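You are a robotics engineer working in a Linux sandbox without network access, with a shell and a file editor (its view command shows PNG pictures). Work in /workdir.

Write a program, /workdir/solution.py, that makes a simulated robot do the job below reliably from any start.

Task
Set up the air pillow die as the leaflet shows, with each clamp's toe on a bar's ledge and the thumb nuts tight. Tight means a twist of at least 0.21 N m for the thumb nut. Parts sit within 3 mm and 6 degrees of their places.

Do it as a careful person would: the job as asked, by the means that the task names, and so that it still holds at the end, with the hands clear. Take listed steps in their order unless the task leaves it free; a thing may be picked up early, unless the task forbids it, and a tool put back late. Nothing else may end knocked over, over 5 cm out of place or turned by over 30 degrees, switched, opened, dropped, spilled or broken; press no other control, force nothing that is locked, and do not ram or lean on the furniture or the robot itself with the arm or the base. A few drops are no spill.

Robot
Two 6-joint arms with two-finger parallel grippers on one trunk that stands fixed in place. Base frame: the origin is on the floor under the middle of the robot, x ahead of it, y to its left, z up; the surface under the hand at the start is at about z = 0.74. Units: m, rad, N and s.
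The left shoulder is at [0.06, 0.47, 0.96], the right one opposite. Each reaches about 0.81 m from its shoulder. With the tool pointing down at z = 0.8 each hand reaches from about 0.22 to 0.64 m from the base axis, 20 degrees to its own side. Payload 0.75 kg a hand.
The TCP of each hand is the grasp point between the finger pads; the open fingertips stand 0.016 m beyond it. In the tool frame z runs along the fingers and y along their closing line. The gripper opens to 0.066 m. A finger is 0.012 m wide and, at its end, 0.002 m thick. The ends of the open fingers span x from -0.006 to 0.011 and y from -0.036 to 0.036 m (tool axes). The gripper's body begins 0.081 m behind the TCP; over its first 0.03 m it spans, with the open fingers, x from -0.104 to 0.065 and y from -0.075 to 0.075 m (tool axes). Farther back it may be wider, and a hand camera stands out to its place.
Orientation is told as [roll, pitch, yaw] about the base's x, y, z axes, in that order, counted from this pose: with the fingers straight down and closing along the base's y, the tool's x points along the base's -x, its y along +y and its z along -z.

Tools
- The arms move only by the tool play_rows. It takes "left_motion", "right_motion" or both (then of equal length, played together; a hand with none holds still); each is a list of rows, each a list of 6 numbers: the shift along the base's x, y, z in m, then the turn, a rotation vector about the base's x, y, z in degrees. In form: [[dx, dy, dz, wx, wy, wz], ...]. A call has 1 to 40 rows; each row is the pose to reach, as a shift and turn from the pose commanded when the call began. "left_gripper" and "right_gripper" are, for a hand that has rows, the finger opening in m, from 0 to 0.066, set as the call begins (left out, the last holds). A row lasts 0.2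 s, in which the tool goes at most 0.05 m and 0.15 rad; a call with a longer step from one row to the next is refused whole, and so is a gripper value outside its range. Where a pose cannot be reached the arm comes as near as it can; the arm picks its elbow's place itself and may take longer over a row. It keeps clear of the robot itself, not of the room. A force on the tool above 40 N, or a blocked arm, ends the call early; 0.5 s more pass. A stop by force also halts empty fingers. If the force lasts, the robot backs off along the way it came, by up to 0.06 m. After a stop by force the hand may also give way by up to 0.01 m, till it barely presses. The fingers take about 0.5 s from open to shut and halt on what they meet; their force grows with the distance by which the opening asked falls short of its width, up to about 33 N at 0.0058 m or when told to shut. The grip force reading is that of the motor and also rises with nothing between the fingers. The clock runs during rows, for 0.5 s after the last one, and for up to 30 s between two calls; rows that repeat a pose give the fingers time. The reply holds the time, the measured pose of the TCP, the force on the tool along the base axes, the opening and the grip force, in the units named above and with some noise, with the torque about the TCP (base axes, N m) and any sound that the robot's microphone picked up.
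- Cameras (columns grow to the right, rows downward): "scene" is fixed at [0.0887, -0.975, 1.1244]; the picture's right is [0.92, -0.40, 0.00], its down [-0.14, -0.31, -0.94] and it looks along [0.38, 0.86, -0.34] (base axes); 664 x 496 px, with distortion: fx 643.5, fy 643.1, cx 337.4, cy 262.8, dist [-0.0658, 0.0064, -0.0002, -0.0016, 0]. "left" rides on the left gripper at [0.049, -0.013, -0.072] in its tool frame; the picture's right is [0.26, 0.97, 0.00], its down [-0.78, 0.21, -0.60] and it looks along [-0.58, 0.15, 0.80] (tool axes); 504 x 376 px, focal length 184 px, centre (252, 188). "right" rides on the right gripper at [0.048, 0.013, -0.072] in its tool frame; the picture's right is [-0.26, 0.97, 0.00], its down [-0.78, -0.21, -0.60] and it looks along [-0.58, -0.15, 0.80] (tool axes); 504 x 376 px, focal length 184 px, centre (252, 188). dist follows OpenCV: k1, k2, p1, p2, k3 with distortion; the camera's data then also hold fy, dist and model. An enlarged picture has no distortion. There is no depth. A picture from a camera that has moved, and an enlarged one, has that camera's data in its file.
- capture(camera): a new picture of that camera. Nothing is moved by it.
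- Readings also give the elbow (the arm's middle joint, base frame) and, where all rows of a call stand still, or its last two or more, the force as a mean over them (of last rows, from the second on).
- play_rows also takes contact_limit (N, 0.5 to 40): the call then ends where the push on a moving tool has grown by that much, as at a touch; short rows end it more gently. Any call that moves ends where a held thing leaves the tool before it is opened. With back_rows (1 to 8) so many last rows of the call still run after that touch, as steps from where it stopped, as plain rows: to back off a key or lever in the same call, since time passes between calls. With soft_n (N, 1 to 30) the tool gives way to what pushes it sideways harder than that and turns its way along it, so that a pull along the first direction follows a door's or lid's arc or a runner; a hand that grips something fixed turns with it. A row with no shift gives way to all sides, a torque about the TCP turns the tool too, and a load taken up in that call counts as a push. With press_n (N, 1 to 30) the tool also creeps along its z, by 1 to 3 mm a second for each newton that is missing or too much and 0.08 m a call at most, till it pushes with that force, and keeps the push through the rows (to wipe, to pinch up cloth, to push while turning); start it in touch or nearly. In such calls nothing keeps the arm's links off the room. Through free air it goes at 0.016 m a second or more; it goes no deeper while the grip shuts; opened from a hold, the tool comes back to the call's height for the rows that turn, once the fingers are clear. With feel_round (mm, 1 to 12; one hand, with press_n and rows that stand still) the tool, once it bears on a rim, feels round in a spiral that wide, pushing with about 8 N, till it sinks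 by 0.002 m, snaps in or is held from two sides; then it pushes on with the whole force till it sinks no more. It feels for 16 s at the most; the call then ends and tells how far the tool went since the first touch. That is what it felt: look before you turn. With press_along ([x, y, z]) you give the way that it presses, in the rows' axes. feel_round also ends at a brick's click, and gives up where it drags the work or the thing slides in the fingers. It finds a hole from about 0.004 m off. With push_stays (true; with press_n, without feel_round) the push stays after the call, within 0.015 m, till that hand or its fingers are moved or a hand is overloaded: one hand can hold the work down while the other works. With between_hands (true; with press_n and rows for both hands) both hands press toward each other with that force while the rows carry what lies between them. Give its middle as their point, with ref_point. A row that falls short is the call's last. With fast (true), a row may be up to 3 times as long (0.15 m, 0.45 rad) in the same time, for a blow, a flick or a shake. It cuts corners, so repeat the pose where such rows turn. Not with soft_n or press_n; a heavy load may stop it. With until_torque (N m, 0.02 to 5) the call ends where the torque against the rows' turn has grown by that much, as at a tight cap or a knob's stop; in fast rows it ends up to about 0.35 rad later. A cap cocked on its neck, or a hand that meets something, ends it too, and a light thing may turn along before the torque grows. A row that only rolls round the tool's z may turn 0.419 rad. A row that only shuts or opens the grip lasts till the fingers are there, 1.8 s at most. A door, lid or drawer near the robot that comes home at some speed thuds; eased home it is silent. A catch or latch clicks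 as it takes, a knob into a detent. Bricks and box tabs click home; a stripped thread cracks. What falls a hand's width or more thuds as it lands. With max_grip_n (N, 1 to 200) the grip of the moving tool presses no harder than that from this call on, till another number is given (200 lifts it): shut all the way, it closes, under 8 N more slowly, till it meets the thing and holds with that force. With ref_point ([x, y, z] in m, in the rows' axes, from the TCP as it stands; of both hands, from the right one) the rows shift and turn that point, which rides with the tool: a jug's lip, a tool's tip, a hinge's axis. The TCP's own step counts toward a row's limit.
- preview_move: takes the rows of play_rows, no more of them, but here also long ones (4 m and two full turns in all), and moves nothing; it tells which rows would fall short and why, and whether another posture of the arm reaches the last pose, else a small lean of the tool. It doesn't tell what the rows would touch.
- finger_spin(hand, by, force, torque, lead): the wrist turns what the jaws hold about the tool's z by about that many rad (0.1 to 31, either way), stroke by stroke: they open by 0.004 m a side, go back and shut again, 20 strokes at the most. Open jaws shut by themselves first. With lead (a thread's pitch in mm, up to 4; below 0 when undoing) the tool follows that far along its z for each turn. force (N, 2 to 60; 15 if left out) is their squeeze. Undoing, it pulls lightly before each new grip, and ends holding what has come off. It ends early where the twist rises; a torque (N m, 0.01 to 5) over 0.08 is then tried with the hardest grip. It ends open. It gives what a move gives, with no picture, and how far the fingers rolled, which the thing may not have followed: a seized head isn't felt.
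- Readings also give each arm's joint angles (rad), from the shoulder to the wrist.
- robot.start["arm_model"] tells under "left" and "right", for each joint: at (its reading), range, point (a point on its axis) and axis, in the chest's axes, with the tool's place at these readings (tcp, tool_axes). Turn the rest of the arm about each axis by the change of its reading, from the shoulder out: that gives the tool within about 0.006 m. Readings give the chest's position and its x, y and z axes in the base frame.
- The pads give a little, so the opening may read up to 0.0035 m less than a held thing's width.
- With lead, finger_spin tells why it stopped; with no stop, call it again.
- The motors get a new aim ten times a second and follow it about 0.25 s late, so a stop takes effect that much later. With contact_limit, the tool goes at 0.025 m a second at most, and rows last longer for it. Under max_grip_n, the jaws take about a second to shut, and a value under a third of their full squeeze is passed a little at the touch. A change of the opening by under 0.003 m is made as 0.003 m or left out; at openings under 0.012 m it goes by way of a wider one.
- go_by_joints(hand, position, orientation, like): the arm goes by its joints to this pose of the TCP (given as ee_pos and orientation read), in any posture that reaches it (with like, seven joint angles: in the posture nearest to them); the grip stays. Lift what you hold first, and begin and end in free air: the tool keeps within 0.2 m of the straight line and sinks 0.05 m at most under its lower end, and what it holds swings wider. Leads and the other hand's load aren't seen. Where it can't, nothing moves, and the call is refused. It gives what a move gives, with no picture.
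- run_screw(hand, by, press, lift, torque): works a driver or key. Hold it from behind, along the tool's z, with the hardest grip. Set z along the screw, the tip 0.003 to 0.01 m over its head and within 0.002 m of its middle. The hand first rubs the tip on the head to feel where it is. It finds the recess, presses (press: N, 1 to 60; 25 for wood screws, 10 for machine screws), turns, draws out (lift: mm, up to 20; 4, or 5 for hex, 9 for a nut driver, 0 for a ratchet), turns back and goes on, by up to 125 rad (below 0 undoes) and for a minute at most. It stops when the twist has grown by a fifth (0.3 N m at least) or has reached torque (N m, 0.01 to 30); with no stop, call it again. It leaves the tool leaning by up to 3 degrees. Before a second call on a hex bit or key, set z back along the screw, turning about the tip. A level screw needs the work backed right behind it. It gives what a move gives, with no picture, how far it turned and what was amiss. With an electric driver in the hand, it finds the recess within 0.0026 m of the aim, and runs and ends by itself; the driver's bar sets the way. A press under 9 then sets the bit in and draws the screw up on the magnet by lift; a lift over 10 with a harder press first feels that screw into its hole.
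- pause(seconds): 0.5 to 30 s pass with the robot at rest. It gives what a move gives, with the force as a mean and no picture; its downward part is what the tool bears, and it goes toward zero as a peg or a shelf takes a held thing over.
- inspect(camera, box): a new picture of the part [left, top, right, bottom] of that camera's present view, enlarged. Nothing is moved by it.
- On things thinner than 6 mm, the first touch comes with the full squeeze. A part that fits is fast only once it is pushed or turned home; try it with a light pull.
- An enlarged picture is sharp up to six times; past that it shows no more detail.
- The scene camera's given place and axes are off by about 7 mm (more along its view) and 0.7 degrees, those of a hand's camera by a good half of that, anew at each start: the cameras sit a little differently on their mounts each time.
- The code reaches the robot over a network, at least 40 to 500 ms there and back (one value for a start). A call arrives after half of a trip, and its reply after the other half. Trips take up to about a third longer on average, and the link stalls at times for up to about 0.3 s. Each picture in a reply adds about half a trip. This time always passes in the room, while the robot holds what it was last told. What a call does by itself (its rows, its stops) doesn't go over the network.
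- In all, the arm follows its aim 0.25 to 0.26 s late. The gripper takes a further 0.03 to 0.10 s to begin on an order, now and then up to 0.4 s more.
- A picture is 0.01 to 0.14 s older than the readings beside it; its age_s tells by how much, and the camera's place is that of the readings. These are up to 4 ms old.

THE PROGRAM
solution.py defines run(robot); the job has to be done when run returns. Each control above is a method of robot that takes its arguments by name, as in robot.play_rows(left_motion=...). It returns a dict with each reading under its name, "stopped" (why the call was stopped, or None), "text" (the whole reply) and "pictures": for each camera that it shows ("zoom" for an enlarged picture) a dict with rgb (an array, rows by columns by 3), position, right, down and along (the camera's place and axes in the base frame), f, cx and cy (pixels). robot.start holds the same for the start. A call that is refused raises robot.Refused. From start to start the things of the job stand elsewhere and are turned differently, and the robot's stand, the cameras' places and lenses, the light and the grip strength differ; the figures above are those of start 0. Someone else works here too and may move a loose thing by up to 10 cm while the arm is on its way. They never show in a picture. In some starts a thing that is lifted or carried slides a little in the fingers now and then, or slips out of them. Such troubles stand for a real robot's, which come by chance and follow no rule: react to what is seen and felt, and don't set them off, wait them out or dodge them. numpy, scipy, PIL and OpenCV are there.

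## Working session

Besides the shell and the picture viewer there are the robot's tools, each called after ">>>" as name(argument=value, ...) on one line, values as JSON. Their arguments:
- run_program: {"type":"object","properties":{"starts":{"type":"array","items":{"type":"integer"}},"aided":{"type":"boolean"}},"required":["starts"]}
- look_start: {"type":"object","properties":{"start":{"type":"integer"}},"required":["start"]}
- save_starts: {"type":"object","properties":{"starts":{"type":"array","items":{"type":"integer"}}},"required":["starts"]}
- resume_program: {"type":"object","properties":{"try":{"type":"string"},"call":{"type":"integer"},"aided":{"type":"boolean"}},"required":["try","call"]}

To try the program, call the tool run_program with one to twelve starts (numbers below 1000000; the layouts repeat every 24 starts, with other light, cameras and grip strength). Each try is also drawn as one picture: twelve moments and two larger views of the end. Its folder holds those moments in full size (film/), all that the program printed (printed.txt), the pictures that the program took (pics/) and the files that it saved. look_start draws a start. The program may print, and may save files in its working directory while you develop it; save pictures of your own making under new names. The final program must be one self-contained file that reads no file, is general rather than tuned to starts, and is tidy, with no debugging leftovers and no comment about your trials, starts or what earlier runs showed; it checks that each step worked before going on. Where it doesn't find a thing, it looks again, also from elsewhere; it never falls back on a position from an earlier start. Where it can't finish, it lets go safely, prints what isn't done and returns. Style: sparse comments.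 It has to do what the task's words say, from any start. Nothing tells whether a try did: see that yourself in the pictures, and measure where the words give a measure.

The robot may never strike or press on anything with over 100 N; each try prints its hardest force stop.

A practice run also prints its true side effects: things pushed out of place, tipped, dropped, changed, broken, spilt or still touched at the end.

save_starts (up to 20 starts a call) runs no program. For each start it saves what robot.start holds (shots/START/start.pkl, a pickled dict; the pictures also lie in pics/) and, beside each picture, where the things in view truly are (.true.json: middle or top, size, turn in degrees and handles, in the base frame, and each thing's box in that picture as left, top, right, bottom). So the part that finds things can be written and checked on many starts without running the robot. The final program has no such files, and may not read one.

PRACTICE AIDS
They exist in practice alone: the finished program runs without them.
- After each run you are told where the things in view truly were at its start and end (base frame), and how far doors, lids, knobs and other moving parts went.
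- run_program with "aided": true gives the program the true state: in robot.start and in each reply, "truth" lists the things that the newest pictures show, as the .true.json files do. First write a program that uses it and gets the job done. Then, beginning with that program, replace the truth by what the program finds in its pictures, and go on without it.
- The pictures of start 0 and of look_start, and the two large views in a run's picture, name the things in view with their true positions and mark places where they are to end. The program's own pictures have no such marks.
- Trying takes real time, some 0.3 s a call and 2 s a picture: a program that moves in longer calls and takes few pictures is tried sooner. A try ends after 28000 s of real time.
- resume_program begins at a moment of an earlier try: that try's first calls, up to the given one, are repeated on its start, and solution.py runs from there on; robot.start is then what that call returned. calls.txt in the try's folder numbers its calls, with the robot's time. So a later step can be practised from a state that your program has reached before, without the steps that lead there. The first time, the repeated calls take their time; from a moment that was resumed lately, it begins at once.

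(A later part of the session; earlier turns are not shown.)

```bash
cd /workdir; cat src/move.py src/plan.py
```

```text
class Workplace:
    """The two arms and the bench: moving through free air, and looking."""

    def __init__(self, robot):
        scene = Picture(robot.start["pictures"]["scene"])
        plate = find_plate(scene)
        x, y, _ = (scene.told @ plate.t)[:3, 3]
        self.robot, self.bench = robot, Bench(shift(-x, -y, TABLE - 0.74))
        self.arms = [Arm(robot, hand, self.bench.base) for hand in ("left", "right")]
        self.active = None
        cam, seeds = inv(plate.t), []
        for y, yaw in itertools.product((-0.15, 0, 0.15), np.linspace(-0.2, 0.2, 5)):
            for score, t in slide_search(scene, MESH["leaflet"], plate.t @ shift(0.24, y, TABLE) @ rz(yaw), 60, count=1):
                seeds.append((score, shift(*on_level(scene, cam, scene.project(t[:3, 3]), TABLE)) @ rz(yaw)))
        seeds.sort(key=lambda s: -s[0])
        self.bench.leaflet = find_leaflet(scene, cam, [t for _, t in seeds[:8]], 0.05).t
        self.cells = np.array([(x, y, TABLE) for x in np.arange(-0.19, 0.3, 0.04) for y in np.arange(-0.66, 0.67, 0.04)])
        self.unseen = np.ones(len(self.cells), bool)
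        dbg("scene", plate.score, self.bench.base[:3, 3] * -1000, self.bench.leaflet[:3, 3] * 1000)  #DBG

    def home(self, arm):
        return arm.chain.ik(shift(0.33, 0.42 * arm.side, 1.0) @ DOWN)

    def cloud(self, arm, opening=None):
        pts = np.vstack([finger_points(arm.opening if opening is None else opening), body_points(arm.side)])
        if arm.held:
            load = part_points(arm.held)
            pts = np.vstack([pts, np.c_[apply(inv(arm.grasp), load[:, :3]), load[:, 3]]])
        return pts

    def hover(self, arm, t, least=0.0):
        """The pose above t at which the hand and its load clear all that stands on the plate."""
        cloud = self.cloud(arm)
        return shift(z=max(ABOVE - (apply(t, cloud[:, :3])[:, 2] - cloud[:, 3]).min(), least)) @ t

    def rise(self, arm, least=0.0):
        goal = self.hover(arm, arm.pose, least)
        if goal[2, 3] > arm.pose[2, 3] + 0.005:
            first = shift(z=min(0.012, goal[2, 3] - arm.pose[2, 3])) @ arm.pose
            arm.follow(arm.line(first, 0.005) + arm.line(goal, 0.015, first))
        if arm.lost:
            arm.sync(arm.ik(shift(z=0.01) @ goal, True))

    def use(self, arm):
        if self.active not in (None, arm):
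            other, self.active = self.active, None
            self.travel(other, self.home(other))
        self.active = arm

    def travel(self, arm, goal, **options):
        """Move to the given joint readings by the lowest way that is clear."""
        self.rise(arm)
        boxes, cloud, ends = self.bench.boxes(), self.cloud(arm), np.array([arm.q, goal])
        poses = arm.fk(ends)
        enough = min(0.01, clearance(boxes, poses, cloud).min() - 0.003)
        inward = (arm.shoulder - poses[:, :3, 3]) * [1, 1, 0]
        inward *= np.clip(norm(inward) - 0.33, 0, 0.3)[:, None] / norm(inward)[:, None]
        best = None
        for lift, pull in ((0, 0), (0.03, 0), (0.03, 0.2), (0.07, 0.2), (0.07, 0.5), (0.14, 0.5), (0.14, 1)):
            via = arm.ik(shift(*(inward * pull + [0, 0, lift]).T) @ poses, True)
            stops = [arm.q, *(ends + (via - arm.ik(poses, True) + PI) % (2 * PI) - PI if lift else []), goal]
            fine = np.vstack([np.linspace(a, b, int(np.abs(b - a).sum() / 0.05) + 2) for a, b in zip(stops, stops[1:])])
            room = min(clearance(boxes, arm.fk(fine), cloud).min(), arm.slack(fine).min() + 0.06)
            if best is None or room > best[0]:
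                best = room, stops
            if room > enough:
                break
        room, stops = best
        if room < enough: dbg("travel room", room * 1000, enough * 1000)  #DBG
        return arm.follow([q for a, b in zip(stops, stops[1:]) for q in arm.arc(a, b)], **options)

    def viewpoints(self, arm, point, distance, yaws=np.arange(12) * PI / 6):
        """Reachable joint readings that show a point clear of the fingers, and how slanted each view is."""
        away = math.atan2(*(point - arm.shoulder)[1::-1])
        slant, yaw = np.array(list(itertools.product(np.radians(np.arange(0, 61, 12)), yaws))).T
        tools = shift(*point) @ rz(away) @ ry(-slant) @ rz(yaw + PI / 2) @ rx(PI) @ shift(z=-distance) @ rx(-0.42) @ arm.tool
        q, cloud = arm.ik(tools), self.cloud(arm)
        good = (arm.slack(q) > 0.02) & (apply(tools, cloud[:, :3])[..., 2].min(1) > ABOVE) & (np.abs(q[:, 3]) < 1.4)
        good[good] = clearance(self.bench.boxes(), tools[good], cloud, 0.03) > 0.025
        return q[good], slant[good]

    def look(self, arm):
        """Take a picture, and learn from it what there is to learn."""
        view = View(self.bench, arm)
        view.plate = sight_plate(view)
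        if len(arm.sights) > 2:
            self.unseen &= ~self.covers(view.pic, view.cam, scan(view))
        return view

    def covers(self, pic, cam, clear):
        out = np.ones(len(self.cells), bool)
        for corner in ((-0.03, -0.03, 0), (-0.03, 0.03, 0), (0.03, -0.03, 0), (0.03, 0.03, 0), (0, 0, 0.03)):
            pts = apply(inv(cam), self.cells + corner)
            uv = pic.project(pts)
            out &= (pts[:, 2] > 0.02) & pic.shows(uv)
        uv = pic.project(apply(inv(cam), self.cells))
        return out if clear is None else out & (sample(clear.astype(np.uint8), uv.clip(-9, 999)) > 0)

    def calibrate(self, arm):
        self.use(arm)
        arm.jaws(0.066)
        for q in self.viewpoints(arm, np.array([-0.1, 0.3 * arm.side, 0]), 0.25)[0][:6]:
            if sight_fingers(arm):
                break
            self.travel(arm, q)
        plan = [(0, 0, 0.32, 0), (-0.02, 0.03, 0.27, 1.2), (-0.02, 0.03, 0.27, -1.2), (-0.05, 0.06, 0.22, 2.2),
                (-0.05, 0.06, 0.22, -2.2), (0.06, -0.05, 0.24, 0)]
        for k, (x, y, distance, yaw) in enumerate(plan * 3):
            if k >= len(plan) and len(arm.sights) >= 5:
                break
            q, slant = self.viewpoints(arm, np.array([x, y * arm.side, 0]), distance, yaw + np.array([0, -0.4, 0.4]))
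            if len(q):
                self.travel(arm, q[0])
                view = self.look(arm)
                dbg("cal", arm.hand, view.plate, slant[0], arm.q)  #DBG
                if not view.plate and len(arm.sights) == 1:
                    arm.forget()
                if view.plate and len(arm.sights) > 2:
                    fit = find_leaflet(view.pic, view.cam, [self.bench.leaflet], 0.01, view.others())
                    dbg("leaflet", fit.score, fit.count, apart(fit.t, self.bench.leaflet) * 1000)  #DBG
                    if fit.score > 0.65 and fit.count > 40:
                        self.bench.leaflet = fit.t
        dbg("params", arm.params * 1000)  #DBG
        return len(arm.sights) >= 4

    def missing(self):
        return [k for k in COUNT if sum(p.kind == k for p in self.bench.parts) < COUNT[k]]

    def inspect(self, point, distance=0.27, variant=0):
        """Look at a place from where most of the unseen table shows too."""
        reach = {arm: norm((point - arm.shoulder)[:2]) for arm in self.arms}
        free = [a for a in self.arms if not a.held]
        arm = min(free, key=lambda a: reach[a] - 0.08 * (a is self.active))
        q, slant = self.viewpoints(arm, point, distance, (np.arange(12) + variant / 3) * PI / 6)
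        if len(q) == 0 or reach[arm] > 0.85:
            return None
        gain = [(self.unseen & self.covers(arm.frame, cam, None) & (norm(self.cells - cam[:3, 3]) < 1.6 * cam[2, 3])).sum()
                for cam in arm.camera(q)]
        self.use(arm)
        self.travel(arm, q[np.argmax(0.5 * np.log(np.add(gain, 3)) - 2 * slant - 0.1 * np.abs(q - arm.q).max(1))], opening=0.066)
        return self.look(arm)

    def search(self, near=None, rounds=2):
        """Look over the table, first at what was glimpsed, till every part is known."""
        bench = self.bench
        for attempt in range(rounds):
            tried = []
            while self.missing():
                origin = self.active.pose[:3, 3] if near is None else near
                bench.leads = [p for p in bench.leads if all(norm(p - t) > 0.035 for t in tried)
                               and clearance([b for part in bench.parts for b in part.boxes()], shift(*p), np.zeros((1, 4))) > 0.012]
                under = apply(inv(bench.leaflet), self.cells)
                cells = np.flatnonzero(self.unseen & (bench.level(self.cells) == TABLE)
                                       & ((under[:, 0] < -0.01) | (np.abs(under[:, 1]) > 0.22)))
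                if bench.leads:
                    point = min(bench.leads, key=lambda p: norm(p - origin))
                    tried.append(point)
                elif len(cells):
                    k = min(cells, key=lambda k: norm(self.cells[k] - origin) + 2 * (near is None) * norm(self.cells[k]))
                    self.unseen[k], point = False, self.cells[k]
                else:
                    break
                self.inspect(point, (0.27, 0.2)[attempt % 2], attempt)
                dbg("search", self.active.hand, point * 1000, len(bench.leads), self.unseen.sum(), self.missing())  #DBG
            if not self.missing():
                return True
            self.unseen[:] = True
        return False

    def begin(self):
        for arm in self.arms:
            arm.sync(self.home(arm))
        return all([self.calibrate(arm) for arm in self.arms])


WIDTH = {"ring": 0.04, "spot": 0.02, "corner": 0.012, "long": 0.012, "short": 0.012, "clamp": 0.024, "nut": 0.027}
MASS = {"ring": 0.13, "spot": 0.05, "corner": 0.15, "long": 0.38, "short": 0.19, "clamp": 0.07, "nut": 0.05}
LOWEST = {"ring": 0.009, "spot": 0.009, "corner": 0.012, "long": 0.01, "short": 0.01, "clamp": 0.002, "nut": 0.0035}
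# How far above its seat a part first meets what guides it.
ENTRY = {"ring": 0.007, "spot": 0.009, "corner": 0.006, "long": 0.032, "short": 0.032, "clamp": 0.016, "nut": 0.0057}
PAD = shift(0.0033, 0, 0.0132)
CIRCLE = np.arange(180) * PI / 90
TILTS = np.radians([0, 10, 18, 25, 31, 36, 40, 43, 46, 48, 50, -10, -18, -25, -31, -36, -40, -43])


class Grasp:
    """A pose of the tool in a part's frame."""

    def __init__(self, kind, tilt, along=0.0, flip=0.0, lift=0.0):
        self.tilt, self.along = tilt, along  #DBG
        height = LOWEST[kind] + lift + 0.0025 * math.cos(tilt) + 0.0049 * abs(math.sin(tilt))
        if kind in BARS:
            frame = shift(0, along, height) @ rz(PI / 2)
        elif kind == "corner":
            frame = shift(-0.03) @ rz(along / 0.03) @ shift(0.03, 0, height) @ rz(PI / 2)
        else:
            frame = shift(along, 0, height)
        self.tool = frame @ rz(flip) @ ry(-tilt) @ DOWN @ inv(PAD)
        scale = {"nut": 0.004, "corner": 0.016}.get(kind, 0.025)
        self.cost = 2 * tilt ** 2 - 0.3 * min(tilt, 0) + ((along + 0.009 * (kind == "clamp")) / scale) ** 2 + 150 * lift


def grasps(kind):
    along = {"long": (0, 10, -10, 20, -20, 30, -30), "short": (0, 10, -10, 18, -18), "corner": (0, 7, -7, 14, -14),
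             "clamp": (-9, -13, -6, -3, 1), "nut": (0, -2)}.get(kind, (0,))
    return [Grasp(kind, tilt, a / 1000, flip) for tilt in TILTS for a in along for flip in (0, PI)[:1 + (kind not in ROUND)]]


GRASPS = {kind: grasps(kind) for kind in COUNT}
TURNING = [Grasp("nut", tilt, along, 0, lift) for tilt in TILTS for along in (0, -0.002) for lift in (0, 0.002, 0.004)]


def tools_of(chosen):
    return np.array([g.tool for g in chosen])[:, None]


def rate(arm, boxes, tools, opening, least=0.0005):
    """The cost of having the tool at each pose: infinite out of reach or in collision."""
    q = arm.ik(tools)
    slack = arm.slack(q)
    cost = np.full(slack.shape, np.inf)
    good = (slack > 0) & (arm.slack(arm.ik(shift(z=0.05) @ tools, True)) > -0.02)
    if good.any():
        cloud = np.vstack([finger_points(opening), body_points(arm.side)])
        room = clearance(boxes[2:], tools[good], cloud, 0.005)
        room = np.minimum(room, clearance(boxes[:2], tools[good], cloud + [0, 0, 0, -0.003], 0.005))
        cost[good] = np.where(room > least, 2 * (1 - room / 0.005) ** 2, np.inf) + 0.6 * np.exp(-slack[good] / 0.08)
    return cost + 0.03 * q[..., 5] ** 2 + 0.1 * q[..., 3] ** 2


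def pick_costs(bench, arm, part):
    """For each grasp its cost, the part's pose once gripped, and the opening to come with.

    A part whose sides cannot be met squarely is turned by the closing fingers.
    """
    kind, boxes, tools = part.kind, bench.boxes(part), tools_of(GRASPS[part.kind])
    pads, own = shift(*(tools @ PAD)[..., :3, 3].transpose(2, 0, 1)), [g.cost for g in GRASPS[kind]]
    best, sources, openings = np.full(len(tools), np.inf), np.tile(np.eye(4), (len(tools), 1, 1)), np.zeros(len(tools))
    for twist in np.radians([0] if kind in ROUND else [0, 12, 22, 32, 42, 52, 60]):
        extra = 1.2 * (twist > 0) + 3 * twist ** 2
        if best.min() < extra:
            break
        poses = part.pose @ (rz(CIRCLE[None, ::3]).repeat(len(tools), 0) if kind in ROUND
                             else pads @ rz(np.unique([twist, -twist])) @ inv(pads))
        opening = min(WIDTH[kind] / math.cos(twist) + 0.012 + 0.028 * math.tan(twist), 0.066)
        cost = rate(arm, boxes, poses @ tools, opening)
        good = np.isfinite(cost)
        cloud = np.vstack([finger_points(opening) + [0, 0, 0, 0.001], body_points(arm.side)])
        clear = clearance(part.boxes(), (poses @ tools)[good], cloud) > 0
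        if twist:
            clear &= clearance(boxes[1:], poses[good], part_points(part)) > 0.004
        cost[good] += np.where(clear, extra, np.inf)
        k = np.flatnonzero(cost.min(1) + own < best)
        best[k], sources[k], openings[k] = (cost.min(1) + own)[k], poses[k, cost.argmin(1)[k]], opening
    return best + part.failures, sources, openings


def releases(kind):
    """Poses about its seat in which a part may be let go, to drop home from there, and what each costs."""
    if kind in BARS:
        lean = np.radians([0, 3, -3, 6, -6, 9, -9, 12, -12, -15])
        poses = shift(0.003, 0, 0.003 * (lean != 0) + 0.009 * np.abs(np.sin(lean))) @ ry(lean) @ shift(-0.003, 0, -0.003 * (lean != 0))
        return poses, 0.5 * (lean != 0) + 40 * lean ** 2
    if kind == "clamp":
        height, lean, yaw = np.array([(0, 0, 0), (2.5, 0, 0), (7, 0, 0), (12, 0, 0)] + [
            (h, s * a, s * y) for s in (1, -1) for h, a, y in
            ((7, 6, 0), (12, 6, 0), (7, 0, 12), (7, 0, 18), (12, 0, 12), (12, 0, 16), (12, 0, 20), (12, 0, 25))]).T
        lean, yaw = np.radians([lean, yaw])
        return shift(z=height / 1000) @ rz(yaw) @ rx(lean), 0.12 * height + 4 * np.abs(lean) + 2 * (yaw != 0) + np.abs(yaw)
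    return rz(CIRCLE[::3] if kind in ROUND else np.zeros(1)), 0.0


def sweeps(arm, boxes, seat, tools):
    """For each grasp of a nut on its stud: the cost of its best clockwise stroke, where that begins, and its length."""
    poses = seat @ rz(CIRCLE) @ tools
    cost = rate(arm, boxes, poses, WIDTH["nut"] + 0.008)
    roll = arm.ik(poses)[..., 5]
    cost[np.abs(roll - np.roll(roll, 1, 1)) > 1] = np.inf
    worst, best, out = cost, np.full(len(cost), np.inf), np.zeros((2, len(cost)))
    for k in range(1, len(CIRCLE)):
        worst = np.maximum(worst, np.roll(cost, k, 1))
        total = worst.min(1) + 2 / CIRCLE[k]
        better = (total < best) & (k > 8)
        best[better], out[0, better], out[1, better] = total[better], CIRCLE[worst.argmin(1)][better], CIRCLE[k]
    return best, *out


def seat_costs(arm, boxes, kind, seat, tools):
    """For each grasp its cost at a seat, and the pose in which the part is let go."""
    if kind == "nut":
        seat = seat @ shift(z=ENTRY[kind] - 0.0005)
        cost, begin, _ = sweeps(arm, boxes, seat, tools)
        return cost / 2, seat @ rz(begin)
    poses, extra = releases(kind)
    cost = rate(arm, boxes, seat @ poses @ tools, WIDTH[kind] + 0.005) + extra
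    return cost.min(1), seat @ poses[cost.argmin(1)]


def best_few(cost, count=6):
    return [k for k in np.argsort(cost)[:count] if np.isfinite(cost[k])]


class Move:
    """One carry; `seated` tells whether it ends at the seat or on the table."""

    def __init__(self, cost, arm, part, target, seated, grasp=None, source=None, opening=None):
        self.cost, self.arm, self.part, self.target, self.seated = cost, arm, part, target, seated
        self.grasp, self.source, self.opening = grasp, source, opening


class Plan:
    """The ways of bringing a part to a seat: at once, or by setting it down to take it afresh."""

    def __init__(self, bench, arms, part, seat):
        self.bench, self.arms, self.part, self.seat = bench, arms, part, seat
        self.boxes, self.options = bench.boxes(part), GRASPS[part.kind]

    def ends(self):
        return {arm: seat_costs(arm, self.boxes, self.part.kind, self.seat, tools_of(self.options)) for arm in self.arms}

    def stops(self):
        """Free poses on the table, each with the cost of going on from there."""
        part, bench, cloud = self.part, self.bench, part_points(self.part)
        cells = np.array([(x, y, TABLE) for x in np.arange(-0.172, 0.13, 0.043) for y in np.arange(-0.4, 0.41, 0.04)])
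        cells = cells[clearance(self.boxes[1:], shift(*cells.T), np.array([[0, 0, 0.008, 0]]), 0.04) > 0.03]
        cells = cells[np.argsort(norm(cells - [-0.17, 0, 0]))[:20]]
        poses = shift(*cells.T)[:, None] @ rz(CIRCLE[::10]) @ shift(*-part.mesh.centre[:2])
        room = clearance(self.boxes[1:], poses, cloud, 0.025)
        good = (room > 0.008) & bench.on_table(apply(poses, cloud[:, :3]), 0.012).all(-1)
        onward = np.full(room.shape, 50.0)
        for arm in self.arms:
            cost = self.ends[arm][0] + [g.cost for g in self.options]
            for k in best_few(cost):
                tools = poses[good] @ self.options[k].tool
                onward[good] = np.minimum(onward[good], rate(arm, self.boxes, tools, WIDTH[part.kind] + 0.016) + cost[k])
        if part.kind in ROUND:
            onward = onward.min(1, keepdims=True)
        return poses[good], (onward + 1.2 + 20 * (0.025 - room))[good]

    def relay(self, arm, tool):
        poses, onward = self.stops
        cost = rate(arm, self.boxes, poses @ tool, WIDTH[self.part.kind] + 0.012) + onward
        return [Move(cost[k], arm, self.part, poses[k], False) for k in best_few(cost, 1)]

    def least(self):
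        """No way round by the table costs less than this."""
        return 1.2 + min((cost + [g.cost for g in self.options]).min() for cost, _ in self.ends.values())

    def from_table(self, bound=np.inf):
        picks, moves = {arm: pick_costs(self.bench, arm, self.part) for arm in self.arms}, []
        for arm, (cost, sources, openings) in picks.items():
            total, targets = cost + self.ends[arm][0], self.ends[arm][1]
            moves += [Move(total[k], arm, self.part, targets[k], True, self.options[k], sources[k], openings[k])
                      for k in best_few(total, 1)]
        for arm, (cost, sources, openings) in picks.items():
            for k in best_few(cost):
                if cost[k] + self.least() + 0.2 < min([bound] + [m.cost for m in moves]):
                    moves += [Move(m.cost + cost[k], arm, self.part, m.target, False, self.options[k], sources[k], openings[k])
                              for m in self.relay(arm, self.options[k].tool)]
        return min((m for m in moves if m.cost < min(bound, 50)), key=lambda m: m.cost, default=None)

    def from_hand(self, arm, may_seat=True):
        cost, targets = seat_costs(arm, self.boxes, self.part.kind, self.seat, arm.grasp[None, None])
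        moves = [Move(cost[0], arm, self.part, targets[0], True)] if may_seat and np.isfinite(cost[0]) else []
        if not moves or cost[0] > self.least():
            moves += self.relay(arm, arm.grasp)
        return min(moves, key=lambda m: m.cost, default=None)


def choose(bench, arms, parts, seat):
    """The cheapest first move over all the parts that could fill a seat."""
    best, shared = None, None
    for part in sorted(parts, key=lambda p: norm(p.centre - seat[:3, 3])):
        plan = Plan(bench, arms, part, seat)
        if shared and bench.level(part.centre) == TABLE:
            plan.ends = shared
        best = plan.from_table(best.cost if best else np.inf) or best
        shared = plan.ends if bench.level(part.centre) == TABLE else shared
    return best
```

```bash
cd /workdir; cat src/e6.py src/e9.py src/dev.py; cat src/models.py
```

```text
def miss(arm, goal):
    now = arm.pose
    return np.r_[now[:3, 3] - goal[:3, 3], rotvec(now @ inv(goal))]


def settle(arm, goal, side=0.0007, up=0.002, tries=5):
    for k in range(tries):
        m = miss(arm, goal)
        if norm(m[:2]) < side and abs(m[2]) < up and norm(m[3:]) < 0.012:
            break
        arm.follow(arm.line(goal, 0.004))
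    dbg('  settle', k, miss(arm, goal) * 1000)


def run(robot):
    w = Workplace(robot)
    w.begin()
    dbg('found', w.search(), w.arms[1].reply['time_s'])
    bench = w.bench
    keep('parts', parts=[(p.kind, p.pose) for p in w.bench.parts], base=[a.base for a in w.arms])
    for kind in COUNT:
        for seat in SEATS[kind]:
            if kind == 'nut': return
            loose = [p for p in bench.parts if p.kind == kind and p.seat is None]
            moves = direct_moves(bench, w.arms, loose, seat) if loose else []
            if not moves:
                dbg('NO MOVE', kind, seat[:3, 3]); continue
            m = moves[0]; arm, part, g = m.arm, m.part, m.grasp
            dbg('MOVE', kind, arm.hand, m.cost, math.degrees(g.tilt), g.along * 1000, part.centre * 1000, seat[:3, 3] * 1000)
            w.use(arm)
            w.travel(arm, arm.ik(w.hover(arm, m.source @ g.tool, .04), True), opening=.066)
            view = w.look(arm)
            if part not in bench.parts:
                w.search(part.centre); continue
            fit = view.zoom(part.mesh, m.source).fit(part, m.source, standing(kind))
            dbg('  seen', fit.score, fit.count, apart(fit.t, m.source) * 1000)
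            part.pose = fit.t
            src = shift(*fit.t[:2, 3], TABLE) @ rz(heading(fit.t))
            goal = src @ g.tool
            arm.follow(arm.line(shift(z=.008) @ goal, .01), opening=WIDTH[kind] + .014)
            settle(arm, shift(z=.008) @ goal, .0015, .003)
            arm.follow(arm.line(goal, .003))
            settle(arm, goal, .0015, .001)
            before = arm.pose
            arm.jaws(0)
            dbg('  closed', arm.opening * 1000, arm.reply[arm.hand + '_finger_force'], miss(arm, before) * 1000)
            bench.parts.remove(part); arm.held = part
            arm.grasp = inv(src) @ arm.pose
            for stage in range(3):
                if stage == 1:
                    arm.load = MASS[kind]; w.rise(arm)
                if stage == 2:
                    w.travel(arm, arm.ik(w.hover(arm, m.target @ arm.grasp), True))
                    view = w.look(arm)
                where = arm.pose @ inv(arm.grasp)
                fit = view.zoom(part.mesh, where).fit(part, where, [.002] * 3 + [.05, .05, .001 if kind in ROUND else .05], .003)
                arm.grasp = inv(fit.t) @ arm.pose
                dbg('  inhand', stage, fit.score, fit.count, apart(inv(arm.grasp), inv(g.tool)) * 1000, arm.opening * 1000)
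                keep('inhand', kind=kind, t=inv(view.cam) @ fit.t, stage=stage)
            goal = m.target @ arm.grasp
            depth = {'ring': .007, 'spot': .009, 'clamp': .016}.get(kind, .006)
            for attempt in range(4):
                top = shift(z=depth + .004) @ goal
                arm.follow(arm.line(top, .008)); settle(arm, top, .0006, .002, 6)
                arm.follow(arm.line(shift(z=-.002) @ goal, .003), False)
                e = miss(arm, goal)
                dbg('  down', e * 1000, np.array(arm.reply[arm.hand + '_force']))
                if e[2] > .001:
                    arm.follow(arm.line(shift(z=-.005) @ goal, .003), False)
                    e = miss(arm, goal)
                    dbg('  more', e * 1000, np.array(arm.reply[arm.hand + '_force']))
                if e[2] < .002: break
            arm.jaws(WIDTH[kind] + .008)
            dbg('  open', miss(arm, goal) * 1000)
            arm.held, arm.load = None, 0.0
            part.pose, part.seat = m.target, seat
            w.rise(arm); bench.parts.append(part)
            arm.jaws(.066)
            view = w.look(arm)
            fit = view.zoom(part.mesh, part.pose).fit(part, part.pose, [.002] * 3 + [.02, .02, .001 if kind in ROUND else .05], .003)
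            dbg('  placed', fit.score, fit.count, apart(fit.t, part.pose) * 1000, arm.reply['time_s'])
            keep('placed', kind=kind, t=inv(view.cam) @ fit.t)


def miss(arm, goal):
    now = arm.pose
    return np.r_[now[:3, 3] - goal[:3, 3], rotvec(now @ inv(goal))]


def settle(arm, goal, side=0.0007, up=0.002, tries=5):
    for k in range(tries):
        m = miss(arm, goal)
        if norm(m[:2]) < side and abs(m[2]) < up and norm(m[3:]) < 0.012:
            break
        arm.follow(arm.line(goal, 0.004))
    dbg('  settle', k, miss(arm, goal) * 1000)


def pick(w, m):
    arm, part, g, kind, bench = m.arm, m.part, m.grasp, m.part.kind, w.bench
    w.use(arm)
    w.travel(arm, arm.ik(w.hover(arm, m.source @ g.tool, .04), True), opening=.066)
    view = w.look(arm)
    fit = view.zoom(part.mesh, m.source).fit(part, m.source, standing(kind))
    dbg('  seen', fit.score, fit.count, apart(fit.t, m.source) * 1000)
    src = shift(*fit.t[:2, 3], TABLE) @ rz(heading(fit.t))
    goal = src @ g.tool
    arm.follow(arm.line(shift(z=.008) @ goal, .01), opening=WIDTH[kind] + .014)
    settle(arm, shift(z=.008) @ goal, .001, .003)
    arm.follow(arm.line(goal, .003))
    settle(arm, goal, .001, .001)
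    arm.jaws(0)
    dbg('  closed', arm.opening * 1000)
    bench.parts.remove(part); arm.held = part
    arm.grasp = inv(src) @ arm.pose
    arm.load = MASS[kind]; w.rise(arm)
    w.travel(arm, arm.ik(w.hover(arm, m.target @ arm.grasp), True))
    view = w.look(arm)
    where = arm.pose @ inv(arm.grasp)
    fit = view.zoom(part.mesh, where).fit(part, where, [.002, .002, .0004] + [.02, .02, .001], .003)
    arm.grasp = inv(fit.t) @ arm.pose
    dbg('  inhand', fit.score, fit.count, apart(inv(arm.grasp), inv(g.tool)) * 1000, arm.opening * 1000)


def state(tag, arm, seat):
    h = arm.hand
    dbg(tag, apart(arm.pose @ inv(arm.grasp), seat)[:3] * 1000, 'yaw', math.degrees(heading(arm.pose)), 'lag', (arm.q - arm.aim - arm.play(arm.q)[0]) * 1000, 'F', np.array(arm.reply[h + '_force']),
        'T', np.array(arm.reply[h + '_wrist_torque']), 'open', arm.opening * 1000, [l for l in arm.reply['text'].split('\n') if not l.startswith(('left_', 'right', 'chest', 'time'))])


def see(w, arm, part, seat):
    view = View(w.bench, arm)
    best = max((view.zoom(part.mesh, shift(z=z) @ seat).fit(part, shift(z=z) @ seat, [.0005, .0005, .004, .02, .02, .001], .003) for z in (.003,)), key=lambda f: f.score)
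    dbg('  nut', best.score, apart(best.t, seat) * 1000)


def run(robot):
    w = restore(robot); bench = w.bench
    seat, arm = SEATS['nut'][3], w.arms[1]
    g = Grasp('nut', 0); g.tool = g.tool @ shift(.0033)
    tool = lambda a, z=0, t=g.tool: seat @ shift(z=z) @ rz(a) @ t
    arm.sync(arm.ik(tool(1.2, .002)))
    arm.follow(list(arm.ik(tool(np.linspace(1.2, 4, 22)))))
    a = 4.0
    settle(arm, tool(a), .0006, .001)
    for force in (10, 15, 22, 200):
        arm.jaws(0, max_grip_n=force); state('shut %d' % force, arm, seat); dbg('grip', arm.reply['right_finger_force'])
        for k in range(8):
            b = a - (.03 if k < 6 else .15)
            arm.follow(list(arm.ik(tool(np.linspace(a, b, 3)[1:]))), False); a = b
            state('turn %.2f' % a, arm, seat)
        View(bench, arm).zoom(MESH['nut'], seat)
        arm.jaws(.038); state('open', arm, seat)


import pickle as _pk, time as _time, traceback as _tb
LOG = []


class Logged:
    def __init__(self, robot):
        self._r, self.Refused = robot, robot.Refused
        self.start = robot.start
        LOG.append(('start', {}, self._slim(robot.start, True)))

    def _slim(self, r, keep=False):
        r = dict(r)
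        if r.get('pictures') and not keep:
            r['pictures'] = {k: {**p, 'rgb': cv2.imencode('.png', p['rgb'], [16, 1])[1]} for k, p in r['pictures'].items()}
        return r

    def __getattr__(self, name):
        def call(**k):
            try:
                r = getattr(self._r, name)(**k)
            except self.Refused as e:
                LOG.append((name, k, str(e)))
                raise
            LOG.append((name, k, self._slim(r)))
            return r
        return call


NOTES = []


TEXT = []


def dbg(*a):
    TEXT.append(' '.join(['[%d]' % (len(LOG) - 1)] + [str(np.round(x, 2)) if isinstance(x, (np.ndarray, float)) else str(x) for x in a]))


def keep(tag, **k):
    NOTES.append(dict(tag=tag, call=len(LOG) - 1, **{n: dict(vars(v)) if isinstance(v, Fit) else v for n, v in k.items()}))


_run = run


def run(robot):
    np.set_printoptions(precision=2, suppress=True, linewidth=200)
    t0 = _time.time()
    try:
        _run(Logged(robot))
    except Exception:
        print(_tb.format_exc()[-900:]); dbg(_tb.format_exc())
    finally:
        print('calls', len(LOG), 'real', round(_time.time() - t0), 'cpu', round(_time.process_time()))
        if type(robot).__name__ != 'Replay':
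            open('dbg.txt', 'w').write('\n'.join(TEXT) + '\n')
            _pk.dump(LOG, open('log.pkl', 'wb'))
            _pk.dump(NOTES, open('notes.pkl', 'wb'))


RIB = [(12, 5.7, 0.4), (12, 23.8, 0.3), (8, 32, 1), (4, 32, 1), (0, 23.8, 0.3), (0, 0, 1), (18, 0, 1), (18, 5.7, 1)]


def bar_mesh(length):
    return sweep([(r - 6, z, w) for r, z, w in RIB], [(0, -length / 2, 0), (0, length / 2, 0)], False)


def tube_mesh(foot_bore, bore, outer, top, n):
    return lathe([(foot_bore, 10, 0), (foot_bore, 0, 0.5), (outer, 0, 1), (outer, 17.2, 0), (top, 26, 1),
                  (bore, 26, 1), (bore, 13, 0)], n=n)


def clamp_mesh():
    body = sweep([(-34, 0, 1), (14, 0, 1), (14, 9.9, 1), (-21.7, 9.9, 0), (-34, 4, 1)],
                 [(0, -11.9, 0), (0, 11.9, 0)], False)
    return join([body, lathe([(5, 9.95, -1), (4.7, 9.95, 1.5)], n=20, solid=False),
                 lathe([(4.7, -0.05, 1.5), (5, -0.05, -1)], n=20, solid=False)])


def peg_mesh(radius, height, x, y, n=16):
    return lathe([(radius, 0, 1), (radius, height - 1.1, 0), (radius - 1.1, height, 0), (0.01, height, -1)],
                 x, y, n, False)


def plate_mesh():
    ring = [(sx * 30, sy * 60.1, (k + i / 8) * PI / 2)
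            for k, (sx, sy) in enumerate(((1, 1), (-1, 1), (-1, -1), (1, -1))) for i in range(9)]
    groove = sweep([(54, 0, -1), (43.4, 0, 0), (42.65, -1.2, 1), (42.65, -6, -1), (23.15, -6, -1),
                    (23.15, -1.2, 1), (22.4, 0, 0), (12, 0, -1)], ring, True, False)
    slab = block(-125, 125, -155, 155, -16, 0)
    slab = Mesh(slab.verts, slab.faces, {e: 1.0 if slab.verts[list(e), 2].min() == 0 else 0.3 for e in slab.sharp})
    pieces = [slab, groove, peg_mesh(11.92, 7, 0, 39.95, 28), peg_mesh(3.92, 9, 0, -12.1), peg_mesh(3.92, 9, 0, -50)]
    for k, s in enumerate((102, 132, 102, 132)):
        fences = [block(s + 4.1, s + 15.9, y, y + 2.8, 0, 3.8) for y in (12.7, -15.5)]
        pieces.append(join([peg_mesh(3.9, 15.9, s, 0), *fences]).moved(rz(k * PI / 2)))
    mesh = join(pieces)
    mesh.tris = mesh.tris[len(slab.tris):]
    return mesh


# Each part stands on its frame's origin; x points to the ledge of an electrode and the heel of a clamp.
MESH = {
    "ring": tube_mesh(12.65, 14.9, 20, 18, 32),
    "spot": tube_mesh(4.65, 4.95, 10, 8.05, 24),
    "corner": sweep([(r + 24, z, w) for r, z, w in RIB],
                    [(-30, 0, a) for a in np.radians(np.linspace(-45, 45, 13))], False),
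    "long": bar_mesh(118.4),
    "short": bar_mesh(58.4),
    "clamp": clamp_mesh(),
    "nut": lathe([(4.33, 0, 0.3), (10, 0, -1), (10, 3, -1), (13.8, 3, -1), (13.8, 13.3, -1), (13.45, 14, 1),
                  (4.33, 14, 1.5)]),
    "plate": plate_mesh(),
    "slab": block(-125, 125, -155, 155, -16, 0),
    "leaflet": block(0, 3, -213.5, 213.5, 0, 302).moved(ry(PI / 6)),
}

# Cross-sections of a finger in the tool frame, from the tip back: z, x from, x to, y from, y to.
FINGER = np.array([(15.7, -1.6, 8.25, 0, 1.7), (-22, -15, 15.85, 3.65, 18.4), (-33, -19, 19, 4.7, 22.5),
                   (-39, -21.5, 25.5, 5.3, 24), (-46, -24.5, 28.5, 6, 25), (-53, -26, 27, 6.7, 25.5),
                   (-58, -26, 22.5, 7, 26), (-80, -22, 22, 7, 27)]) / 1000


def finger_corners(opening, side):
    return np.array([[(x, side * (y + opening / 2), z) for x, y in ((a, c), (a, d), (b, d), (b, c))]
                     for z, a, b, c, d in FINGER])


def fingers_mesh(opening):
    faces = [(i, (i + 1) % 4, (i + 1) % 4 + 4, i + 4) for i in range(4)] + [(3, 2, 1, 0), (4, 5, 6, 7)]
    cut = {(4, 5): -1, (5, 6): -1, (6, 7): -1, (4, 7): -1}
    return join([Mesh(finger_corners(opening, s)[:2].reshape(-1, 3), [f[::s] for f in faces], cut) for s in (1, -1)])
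```

```bash
cd /workdir; cat src/vis.py; cat tmp/study.py tmp/snap.py tmp/zs.py tmp/fake.py tmp/lib.py
```

```text
class Picture:
    """An image with its lens; `told` is the camera pose that came with it."""

    def __init__(self, shot):
        rgb = np.ascontiguousarray(shot["rgb"])
        self.f, self.c = shot["f"], np.array([shot["cx"], shot["cy"]]) - 0.5
        if "dist" in shot:
            k = np.array([[self.f, 0, self.c[0]], [0, shot["fy"], self.c[1]], [0, 0, 1]])
            rgb = cv2.undistort(rgb, k, np.array(shot["dist"]), None, k * [[1, 1, 1], [1, self.f / k[1, 1], 1], [1, 1, 1]])
        self.rgb = rgb
        self.size = np.array(rgb.shape[1::-1])
        self.told = pose(np.array([shot["right"], shot["down"], shot["along"]]).T, shot["position"])
        self.tone = cv2.GaussianBlur(rgb.astype(np.float32), (0, 0), 0.6)
        self.hidden = np.zeros(rgb.shape[:2], np.uint8)

    def project(self, pts):
        return pts[..., :2] / np.maximum(pts[..., 2:], 1e-4) * self.f + self.c

    def rays(self, uv):
        uv = (np.asarray(uv, float) - self.c) / self.f
        return np.concatenate([uv, np.ones(uv.shape[:-1] + (1,))], -1)

    def hide_fingers(self, tool, opening):
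        for side in (1, -1):
            corners = apply(tool, finger_corners(opening, side))
            corners[..., 2] = np.maximum(corners[..., 2], 0.004)
            uv = np.round(self.project(corners)).astype(np.int32)
            for a, b in zip(uv, uv[1:]):
                cv2.fillConvexPoly(self.hidden, cv2.convexHull(np.vstack([a, b])), 1)
        grow = int(2 + self.f / 200)
        self.hidden = cv2.dilate(self.hidden, np.ones((2 * grow + 1,) * 2))

    def shows(self, uv, margin=2):
        ok = ((uv >= margin) & (uv <= self.size - 1 - margin)).all(-1)
        ij = np.clip(np.round(uv), 0, self.size - 1).astype(int)
        return ok & (self.hidden[ij[..., 1], ij[..., 0]] == 0)


def sample(image, uv):
    flat = uv.reshape(-1, 2).astype(np.float32)
    pad = np.zeros((-len(flat) % 512, 2), np.float32)
    out = cv2.remap(image, np.vstack([flat, pad]).reshape(-1, 512, 2), None, cv2.INTER_LINEAR,
                    borderMode=cv2.BORDER_REPLICATE)
    return out.reshape((-1,) + image.shape[2:])[:len(flat)].reshape(uv.shape[:-1] + image.shape[2:])


def covered(pts, mesh, t, slack=0.0004):
    """Which camera-frame points lie behind the mesh at pose t."""
    out = np.zeros(len(pts), bool)
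    centre = apply(t, mesh.centre)
    dist = np.linalg.norm(pts, axis=1)
    near = np.linalg.norm(np.cross(pts, centre), axis=1) < mesh.radius * dist
    if near.any():
        a, b, c = apply(t, mesh.verts)[mesh.tris].transpose(1, 0, 2)
        rows = np.stack([np.cross(b, c), np.cross(c, a), np.cross(a, b)])
        det = (a * rows[0]).sum(1)
        front = det < -1e-13
        lam = (rows[:, front] / det[front, None]).astype(np.float32) @ pts[near].T.astype(np.float32)
        out[near] = ((lam.min(0) > -1e-5) & (lam.sum(0) > 1 + slack / dist[near])).any(0)
    return out


class Outline:
    """Points along the visible edges of a mesh, in its own frame; poses are in the camera's frame."""

    def __init__(self, pic, mesh, t, others=(), gap=6.0, clip=True):
        eye = inv(t)[:3, 3]
        front = (((eye - mesh.anchors) * mesh.normals).sum(1) > 0)[mesh.sides]
        weight = np.where(front[:, 0] != front[:, 1], np.maximum(mesh.weight, 0.8) * (mesh.weight >= 0),
                          np.maximum(mesh.weight, 0) * front[:, 0])
        ids = np.flatnonzero(weight)
        ends = apply(t, mesh.verts[mesh.edges[ids]])
        ends[..., 2] = np.maximum(ends[..., 2], 0.03)
        uv = pic.project(ends)
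        marks = np.r_[0, np.cumsum(np.minimum(np.linalg.norm(uv[:, 1] - uv[:, 0], axis=1), 1500))]
        at = np.arange(gap / 2, marks[-1], gap)
        k = np.searchsorted(marks, at) - 1
        self.edge, self.frac = ids[k], ((at - marks[k]) / (marks[k + 1] - marks[k]))[:, None]
        a, b = mesh.verts[mesh.edges[self.edge]].transpose(1, 0, 2)
        self.pts = a + (b - a) * self.frac
        self.along = (b - a) / np.linalg.norm(b - a, axis=1, keepdims=True)
        self.weight = weight[self.edge]
        cam = apply(t, self.pts)
        keep = cam[:, 2] > 0.02
        if clip:
            keep &= pic.shows(pic.project(cam))
        for other, where in [(mesh, t), *others]:
            keep[keep] = ~covered(cam[keep], other, where)
        self.keep(keep)

    def keep(self, mask):
        for name in ("edge", "frac", "pts", "along", "weight"):
            setattr(self, name, getattr(self, name)[mask])

    def image(self, pic, t):
        uv = pic.project(apply(t, self.pts))
        d = pic.project(apply(t, self.pts + 1e-4 * self.along)) - uv
        d /= np.linalg.norm(d, axis=1, keepdims=True) + 1e-12
        return uv, np.stack([-d[:, 1], d[:, 0]], 1)


def edge_peaks(pic, uv, normal, reach, count=4):
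    """Offsets and strengths (0 to 1) of the clearest image edges along each normal."""
    steps = np.arange(-math.ceil(reach) - 2, math.ceil(reach) + 3, dtype=float)
    line = uv[:, None] + steps[:, None] * normal[:, None]
    side = np.stack([normal[:, 1], -normal[:, 0]], 1)[:, None] * 1.5
    strip = [sample(pic.tone, line + k * side) for k in (-1, 0, 1)]
    mean = sum(strip) / 3
    slope = np.linalg.norm(mean[:, 2:] - mean[:, :-2], axis=2) / 2
    skew = np.linalg.norm(strip[2] - strip[0], axis=2)[:, 2:-2] / 3
    left, mid, right = slope[:, :-2], slope[:, 1:-1], slope[:, 2:]
    power = np.maximum(mid - 1.5 * skew, 0) ** 2
    power = power / (power + (2.0 + 0.028 * mean[:, 2:-2].mean(2)) ** 2) * ((mid >= left) & (mid > right)) * pic.shows(line[:, 2:-2], 0)
    offset = steps[2:-2] + 0.5 * (left - right) / np.minimum(left - 2 * mid + right, -1e-6)
    best = np.argsort(-power, axis=1)[:, :count]
    return np.take_along_axis(offset, best, 1).clip(-99, 99), np.take_along_axis(power, best, 1)


def assign(miss, offset, power, sigma):
    """Soft choice among each point's candidate edges: residual, weight and support."""
    r = miss[:, None] - offset
    like = power * np.exp(-0.5 * (r / sigma) ** 2)
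    total = like.sum(1)
    return (like * r).sum(1) / (total + 1e-9), total / (total + 0.15), like.max(1)


class Fit:
    def __init__(self, t, score=0.0, count=0, info=None):
        self.t, self.score, self.count, self.info = t, score, count, info


def fit_edges(pics, mesh, t, spread, others=(), reach=(8, 4, 2), prior=None, pivot=None, gap=6.0):
    """Refine a pose in the camera's frame on pictures taken from one place."""
    pivot = mesh.centre if pivot is None else pivot
    prior = t if prior is None else prior
    stiff = inv(spread) if np.ndim(spread) == 2 else np.diag(np.asarray(spread, float) ** -2)
    result = Fit(t)
    for r in reach:
        sets = []
        for pic in pics:
            o = Outline(pic, mesh, t, others, gap)
            if len(o.pts):
                uv, normal = o.image(pic, t)
                sets.append((pic, o, uv, normal, *edge_peaks(pic, uv, normal, r)))
        count = sum(len(s[1].pts) for s in sets)
        if count < 8:
            return Fit(t)
        for sigma in np.maximum(np.array([0.5, 0.5, 0.4, 0.3, 0.25]) * r, 0.7):
            info, grad, support = np.zeros((6, 6)), np.zeros(6), 0.0
            for pic, o, uv, normal, offset, power in sets:
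                cam = apply(t, o.pts)
                res, w, like = assign(((pic.project(cam) - uv) * normal).sum(1), offset, power, sigma)
                z = cam[:, 2:]
                g = np.c_[normal, -(normal * cam[:, :2]).sum(1, keepdims=True) / z] * pic.f / z @ t[:3, :3]
                jac = np.c_[g, np.cross(o.pts - pivot, g)]
                w = w * o.weight / (2.5 * sigma ** 2)
                info += jac.T @ (jac * w[:, None])
                grad += jac.T @ (w * res)
                support += (like * o.weight).sum()
            t = nudge(t, -np.linalg.solve(info + stiff, grad + stiff @ apart(t, prior, pivot)), pivot)
        result = Fit(t, support / sum(s[1].weight.sum() for s in sets), count, info)
    return result


def slide_search(pic, mesh, t, reach, others=(), count=3, gap=5.0):
    """Best sideways shifts, by up to `reach` pixels, of the outline over the picture's edges."""
    o = Outline(pic, mesh, t, others, gap, clip=False)
    uv, normal = o.image(pic, t)
    keep = ((uv > -reach) & (uv < pic.size + reach)).all(1)
    if keep.sum() < 8:
        return []
    pick = np.flatnonzero(keep)[::keep.sum() // 250 + 1]
    uv, normal, weight = np.round(uv[pick] / 2).astype(int), normal[pick], o.weight[pick]
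    n = int(reach / 2) + 1
    maps, seen = (np.pad(a, [(0, 0)] * (a.ndim - 2) + [(2 * n + 1,) * 2] * 2) for a in edge_maps(pic))
    bins = np.round(np.arctan2(normal[:, 1], normal[:, 0]) / PI * len(maps)).astype(int) % len(maps)
    total, room = np.zeros((2, 2 * n + 1, 2 * n + 1), np.float32)
    for (u, v), b, w in zip(uv + n + 1, bins, weight):
        total += w * maps[b, v:v + 2 * n + 1, u:u + 2 * n + 1]
        room += w * seen[v:v + 2 * n + 1, u:u + 2 * n + 1]
    score = total / (room + 0.15 * weight.sum())
    peaks = np.argwhere(score >= cv2.dilate(score, np.ones((5, 5))))
    peaks = peaks[np.argsort(-score[tuple(peaks.T)])[:count]]
    centre = apply(t, o.pts[pick]).mean(0)
    out = []
    for v, u in peaks:
        ray = pic.rays(pic.project(centre) + 2 * np.array([u - n, v - n]))
        out.append((float(score[v, u]), shift(*(ray * centre[2] - centre)) @ t))
    return out


def edge_maps(pic, bins=12):
    """Half-size maps of edge strength for each direction, and of what the picture shows."""
    if not hasattr(pic, "maps"):
        gx, gy = (cv2.Sobel(np.sqrt(pic.tone + 6) * 16, cv2.CV_32F, *d, scale=0.125) for d in ((1, 0), (0, 1)))
        xx, yy, xy = (cv2.GaussianBlur((a * b).sum(2), (0, 0), 0.8) for a, b in ((gx, gx), (gy, gy), (gx, gy)))
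        power = np.hypot(xx - yy, 2 * xy)
        heading = np.arctan2(2 * xy, xx - yy)
        seen = (pic.hidden == 0).astype(np.float32)
        power = seen * power / (power + 15 + 0.5 * cv2.GaussianBlur(power, (0, 0), 2.5))
        maps = [cv2.dilate(power * np.exp(4 * (np.cos(heading - 2 * PI * b / bins) - 1)), np.ones((2, 2)))
                for b in range(bins)]
        pic.maps = np.array([m[::2, ::2] for m in maps]), seen[::2, ::2]
    return pic.maps
exec(open('/workdir/tmp/lib.py').read())
import os
class R: pass
NAME={'corner electrode':('corner',45,-.0003),'long bar electrode':('long',90,.003),'short bar electrode':('short',90,.003),'toe clamp':('clamp',90,-.01),'valve ring electrode':('ring',0,0),'spot electrode':('spot',0,0),'thumb nut':('nut',0,0)}
PL=[(.47,-.05),(.42,.1),(.52,0),(.52,-.05),(.42,-.1),(.52,.05),(.52,.1),(.47,-.05),(.47,.05),(.57,.05),(.47,0),(.42,.1),(.52,-.05),(.52,0),(.47,-.1),(.47,0),(.47,.05),(.57,-.05),(.42,-.1),(.42,.05),(.52,0),(.47,-.05),(.52,-.05),(.42,-.1)]
def on_ray(base,leaf): return leaf[0,3],leaf[1,3],TABLE
def world(S):
    r=R(); r.start=pickle.load(open(f'/workdir/shots/{S}/start.pkl','rb'))
    f=f'/workdir/tmp/bench{S}.pkl'
    if not os.path.exists(f):
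        w=Workplace(r); pickle.dump((w.bench.base,w.bench.leaflet),open(f,'wb'))
    base,leaf=pickle.load(open(f,'rb'))
    X,Y=PL[S]
    bench=Bench(shift(-X,-Y,TABLE-.74)); bench.leaflet=shift(*on_ray(base,leaf))@rz(heading(leaf))
    arms=[Arm(r,h,bench.base) for h in('left','right')]
    for t in json.load(open(f'/workdir/shots/{S}/pics/000_scene.true.json'))['things']:
        k,a,o=NAME[t['name']]
        bench.parts.append(Part(k,shift(t['centre'][0]-X,t['centre'][1]-Y,TABLE)@rz(math.radians(t['yaw']+a))@shift(-o)))
    rng=np.random.default_rng(S)
    while sum(p.kind=='nut' for p in bench.parts)<4:
        p=Part('nut',shift(rng.uniform(-.18,.2),rng.uniform(-.48,-.2),TABLE))
        if clearance(bench.boxes()[1:],p.pose,part_points(p),.05)>.04 and norm((p.centre-arms[1].shoulder)[:2])<.7: bench.parts.append(p)
    return bench,arms,X,Y
if __name__=='__main__':
  for S in map(int,sys.argv[1:]):
    bench,arms,X,Y=world(S); relays=0; out=[]; t0=time.time()
    for kind in COUNT:
        for i,seat in enumerate(SEATS[kind]):
            txt=f'{kind}{i}'; worst=0
            for n in range(4):
                loose=[p for p in bench.parts if p.kind==kind and p.seat is None]
                m=choose(bench,arms,loose,seat)
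                if m is None:
                    txt+=' NONE'; worst=99; p=min(loose,key=lambda p:min(pick_costs(bench,a,p)[0].min() for a in arms))
                    txt+=' pick %.1f'%min(pick_costs(bench,a,p)[0].min() for a in arms)+str(p.centre*1000)
                    p.pose=p.seat=seat; break
                worst=max(worst,m.cost)
                txt+=' %s%s(%.0f,%.0f|%.1f)'%('' if m.seated else '~',m.arm.hand[0],math.degrees(m.grasp.tilt),m.grasp.along*1000,m.cost)
                tw=math.degrees(wrap(heading(m.source)-heading(m.part.pose)))
                if kind not in ROUND and abs(tw)>1: txt+=' TW%.0f'%tw
                m.part.pose=m.target
                if m.seated:
                    d=apart(m.target,seat)
                    if kind not in ROUND and norm(d)>1e-6: txt+=' rel z%.0f r%s'%(d[2]*1000,np.round(np.degrees(d[3:])))
                    if kind=='nut':
                        o=[(c[k]+TURNING[k].cost,a.hand[0],math.degrees(TURNING[k].tilt),math.degrees(sp[k])) for a in arms for c,b,sp in [sweeps(a,bench.boxes(m.part),seat,tools_of(TURNING))] for k in range(len(c))]
                        txt+=' turn %.1f %s t%.0f sw%.0f'%min(o); worst=max(worst,min(o)[0])
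                    m.part.pose=m.part.seat=seat; break
            if worst>3.2 or 'TW' in txt or 'rel' in txt: out.append(txt)
            relays+=txt.count('~')
    print(S,(round(X,2),round(Y,2)),'%.0fs'%(time.time()-t0),'relays',relays,'; '.join(out),flush=True)
"""snap.py RUN CALL -> src/state.py : the program's state just after that call."""
import sys,io,pickle,zlib,base64,contextlib
sys.path.insert(0,'/workdir/tmp')
from fake import *
run,call=sys.argv[1],int(sys.argv[2])
made=[]
def hook(m):
    init=m.Workplace.__init__
    def wrapped(self,*a,**k): made.append(self); init(self,*a,**k)
    m.Workplace.__init__=wrapped
    if hasattr(m,'restore'):
        r0=m.restore
        def r1(robot): made.append(r0(robot)); return made[-1]
        m.restore=r1
with contextlib.redirect_stdout(io.StringIO()): m=replay(run,upto=call,hook=hook)
sys.modules['sol']=m
w=made[0]
for a in w.arms:
    if hasattr(a,'frame'):
        for k in('rgb','tone','maps'): a.frame.__dict__.pop(k,None)
class P(pickle.Pickler):
    def persistent_id(self,o):
        if type(o).__name__=='Logged': return 'robot'
        if type(o).__name__=='Mesh':
            return next(k for k,v in m.MESH.items() if v is o)
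b=io.BytesIO(); P(b).dump(w)
open('/workdir/src/state.py','w').write('''

def restore(robot):
    import pickle, zlib, base64, io
    class U(pickle.Unpickler):
        def persistent_load(self, i): return robot if i == 'robot' else MESH[i]
        def find_class(self, mod, name): return globals()[name] if mod == 'sol' else super().find_class(mod, name)
    w = U(io.BytesIO(zlib.decompress(base64.b85decode(%r)))).load()
    return w
''' % base64.b85encode(zlib.compress(b.getvalue())).decode())
print('state at',call,[(p.kind,p.seat is not None) for p in w.bench.parts], w.active and w.active.hand)
exec(open('/workdir/tmp/lib.py').read())
L,N=load(sys.argv[1]); cs=[int(c) for c in sys.argv[2:]] or [i for i,c in enumerate(L) if c[0]=='inspect']
ims=[]
for c in cs:
    items=[(MESH[n['kind']],n['t']) for n in N if n['call']==c and n['tag'] in('fit','inhand','placed')][-1:]
    ims.append(draw(Picture(shot(L,c)),items,1,c))
sheet(ims,'tmp/a.png',cols=4 if len(ims)<13 else 6,w=504 if len(ims)<13 else 336)
"""Replay a run's log against the current solution.py (as long as calls agree)."""
import sys,pickle,cv2,numpy as np,importlib.util
class Stop(BaseException): pass
class Replay:
    class Refused(Exception): pass
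    def __init__(self,run,upto=10**9,strict=False):
        self.L=pickle.load(open(f'/workdir/runs/{run}/log.pkl','rb')); self.start=self.L[0][2]; self.i=0; self.upto=upto; self.strict=strict
    def __getattr__(self,name):
        def call(**k):
            self.i+=1
            if self.i>=len(self.L) or self.i>self.upto: raise Stop('end')
            n,kk,r=self.L[self.i]
            if n!=name: raise Stop(f'diverged at {self.i}: {name} vs {n}')
            if isinstance(r,str): raise self.Refused(r)
            r=dict(r)
            if r.get('pictures'): r['pictures']={c:{**p,'rgb':cv2.imdecode(p['rgb'],1)} for c,p in r['pictures'].items()}
            return r
        return call
def replay(run,path=None,upto=10**9,hook=None):
    spec=importlib.util.spec_from_file_location('sol',path or f'/workdir/runs/{run}/solution.py'); m=importlib.util.module_from_spec(spec); spec.loader.exec_module(m)
    if hook: hook(m)
    try: m.run(Replay(run,upto))
    except Stop as e:
        print('stopped:',e); tb=e.__traceback__; fr=[]
        while tb: fr.append(tb.tb_frame); tb=tb.tb_next
        m.FRAMES={f.f_code.co_name:f.f_locals for f in fr}
    return m
if __name__=='__main__': replay(sys.argv[1],sys.argv[2] if len(sys.argv)>2 else None)
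import pickle,cv2,sys,time,json,glob
sys.path.insert(0,'/workdir/tmp')
def keep(*a,**k): pass
def dbg(*a): print(*a)
for f in open('/workdir/src/ORDER').read().split(): exec(compile(open('/workdir/src/'+f+'.py').read(),f,'exec'))
from sheet import sheet
np.set_printoptions(precision=2,suppress=True,linewidth=200)
def draw(pic,items,scale=1,label=None,gamma=.75):
    im=cv2.resize((255*(pic.rgb[:,:,::-1]/255)**gamma).astype('u1'),None,fx=scale,fy=scale,interpolation=cv2.INTER_CUBIC)
    for k,(mesh,t) in enumerate(items):
        o=Outline(pic,mesh,t,[x for j,x in enumerate(items) if j!=k],gap=3/scale)
        if len(o.pts):
            for u,v in (o.image(pic,t)[0]+.5)*scale-.5:
                im[int(round(v)),int(round(u))]=[(0,0,255),(255,255,0),(255,0,255),(0,255,0)][k%4]
    if label is not None: cv2.putText(im,str(label),(5,20),0,.6,(0,255,255),2)
    return im
def load(run):
    d='/workdir/runs/'+run
    return pickle.load(open(d+'/log.pkl','rb')),pickle.load(open(d+'/notes.pkl','rb'))
def shot(L,call):
    p=dict(list(L[call][2]['pictures'].values())[0]); 
    if p['rgb'].ndim<3: p['rgb']=cv2.imdecode(p['rgb'],1)
    return p
```

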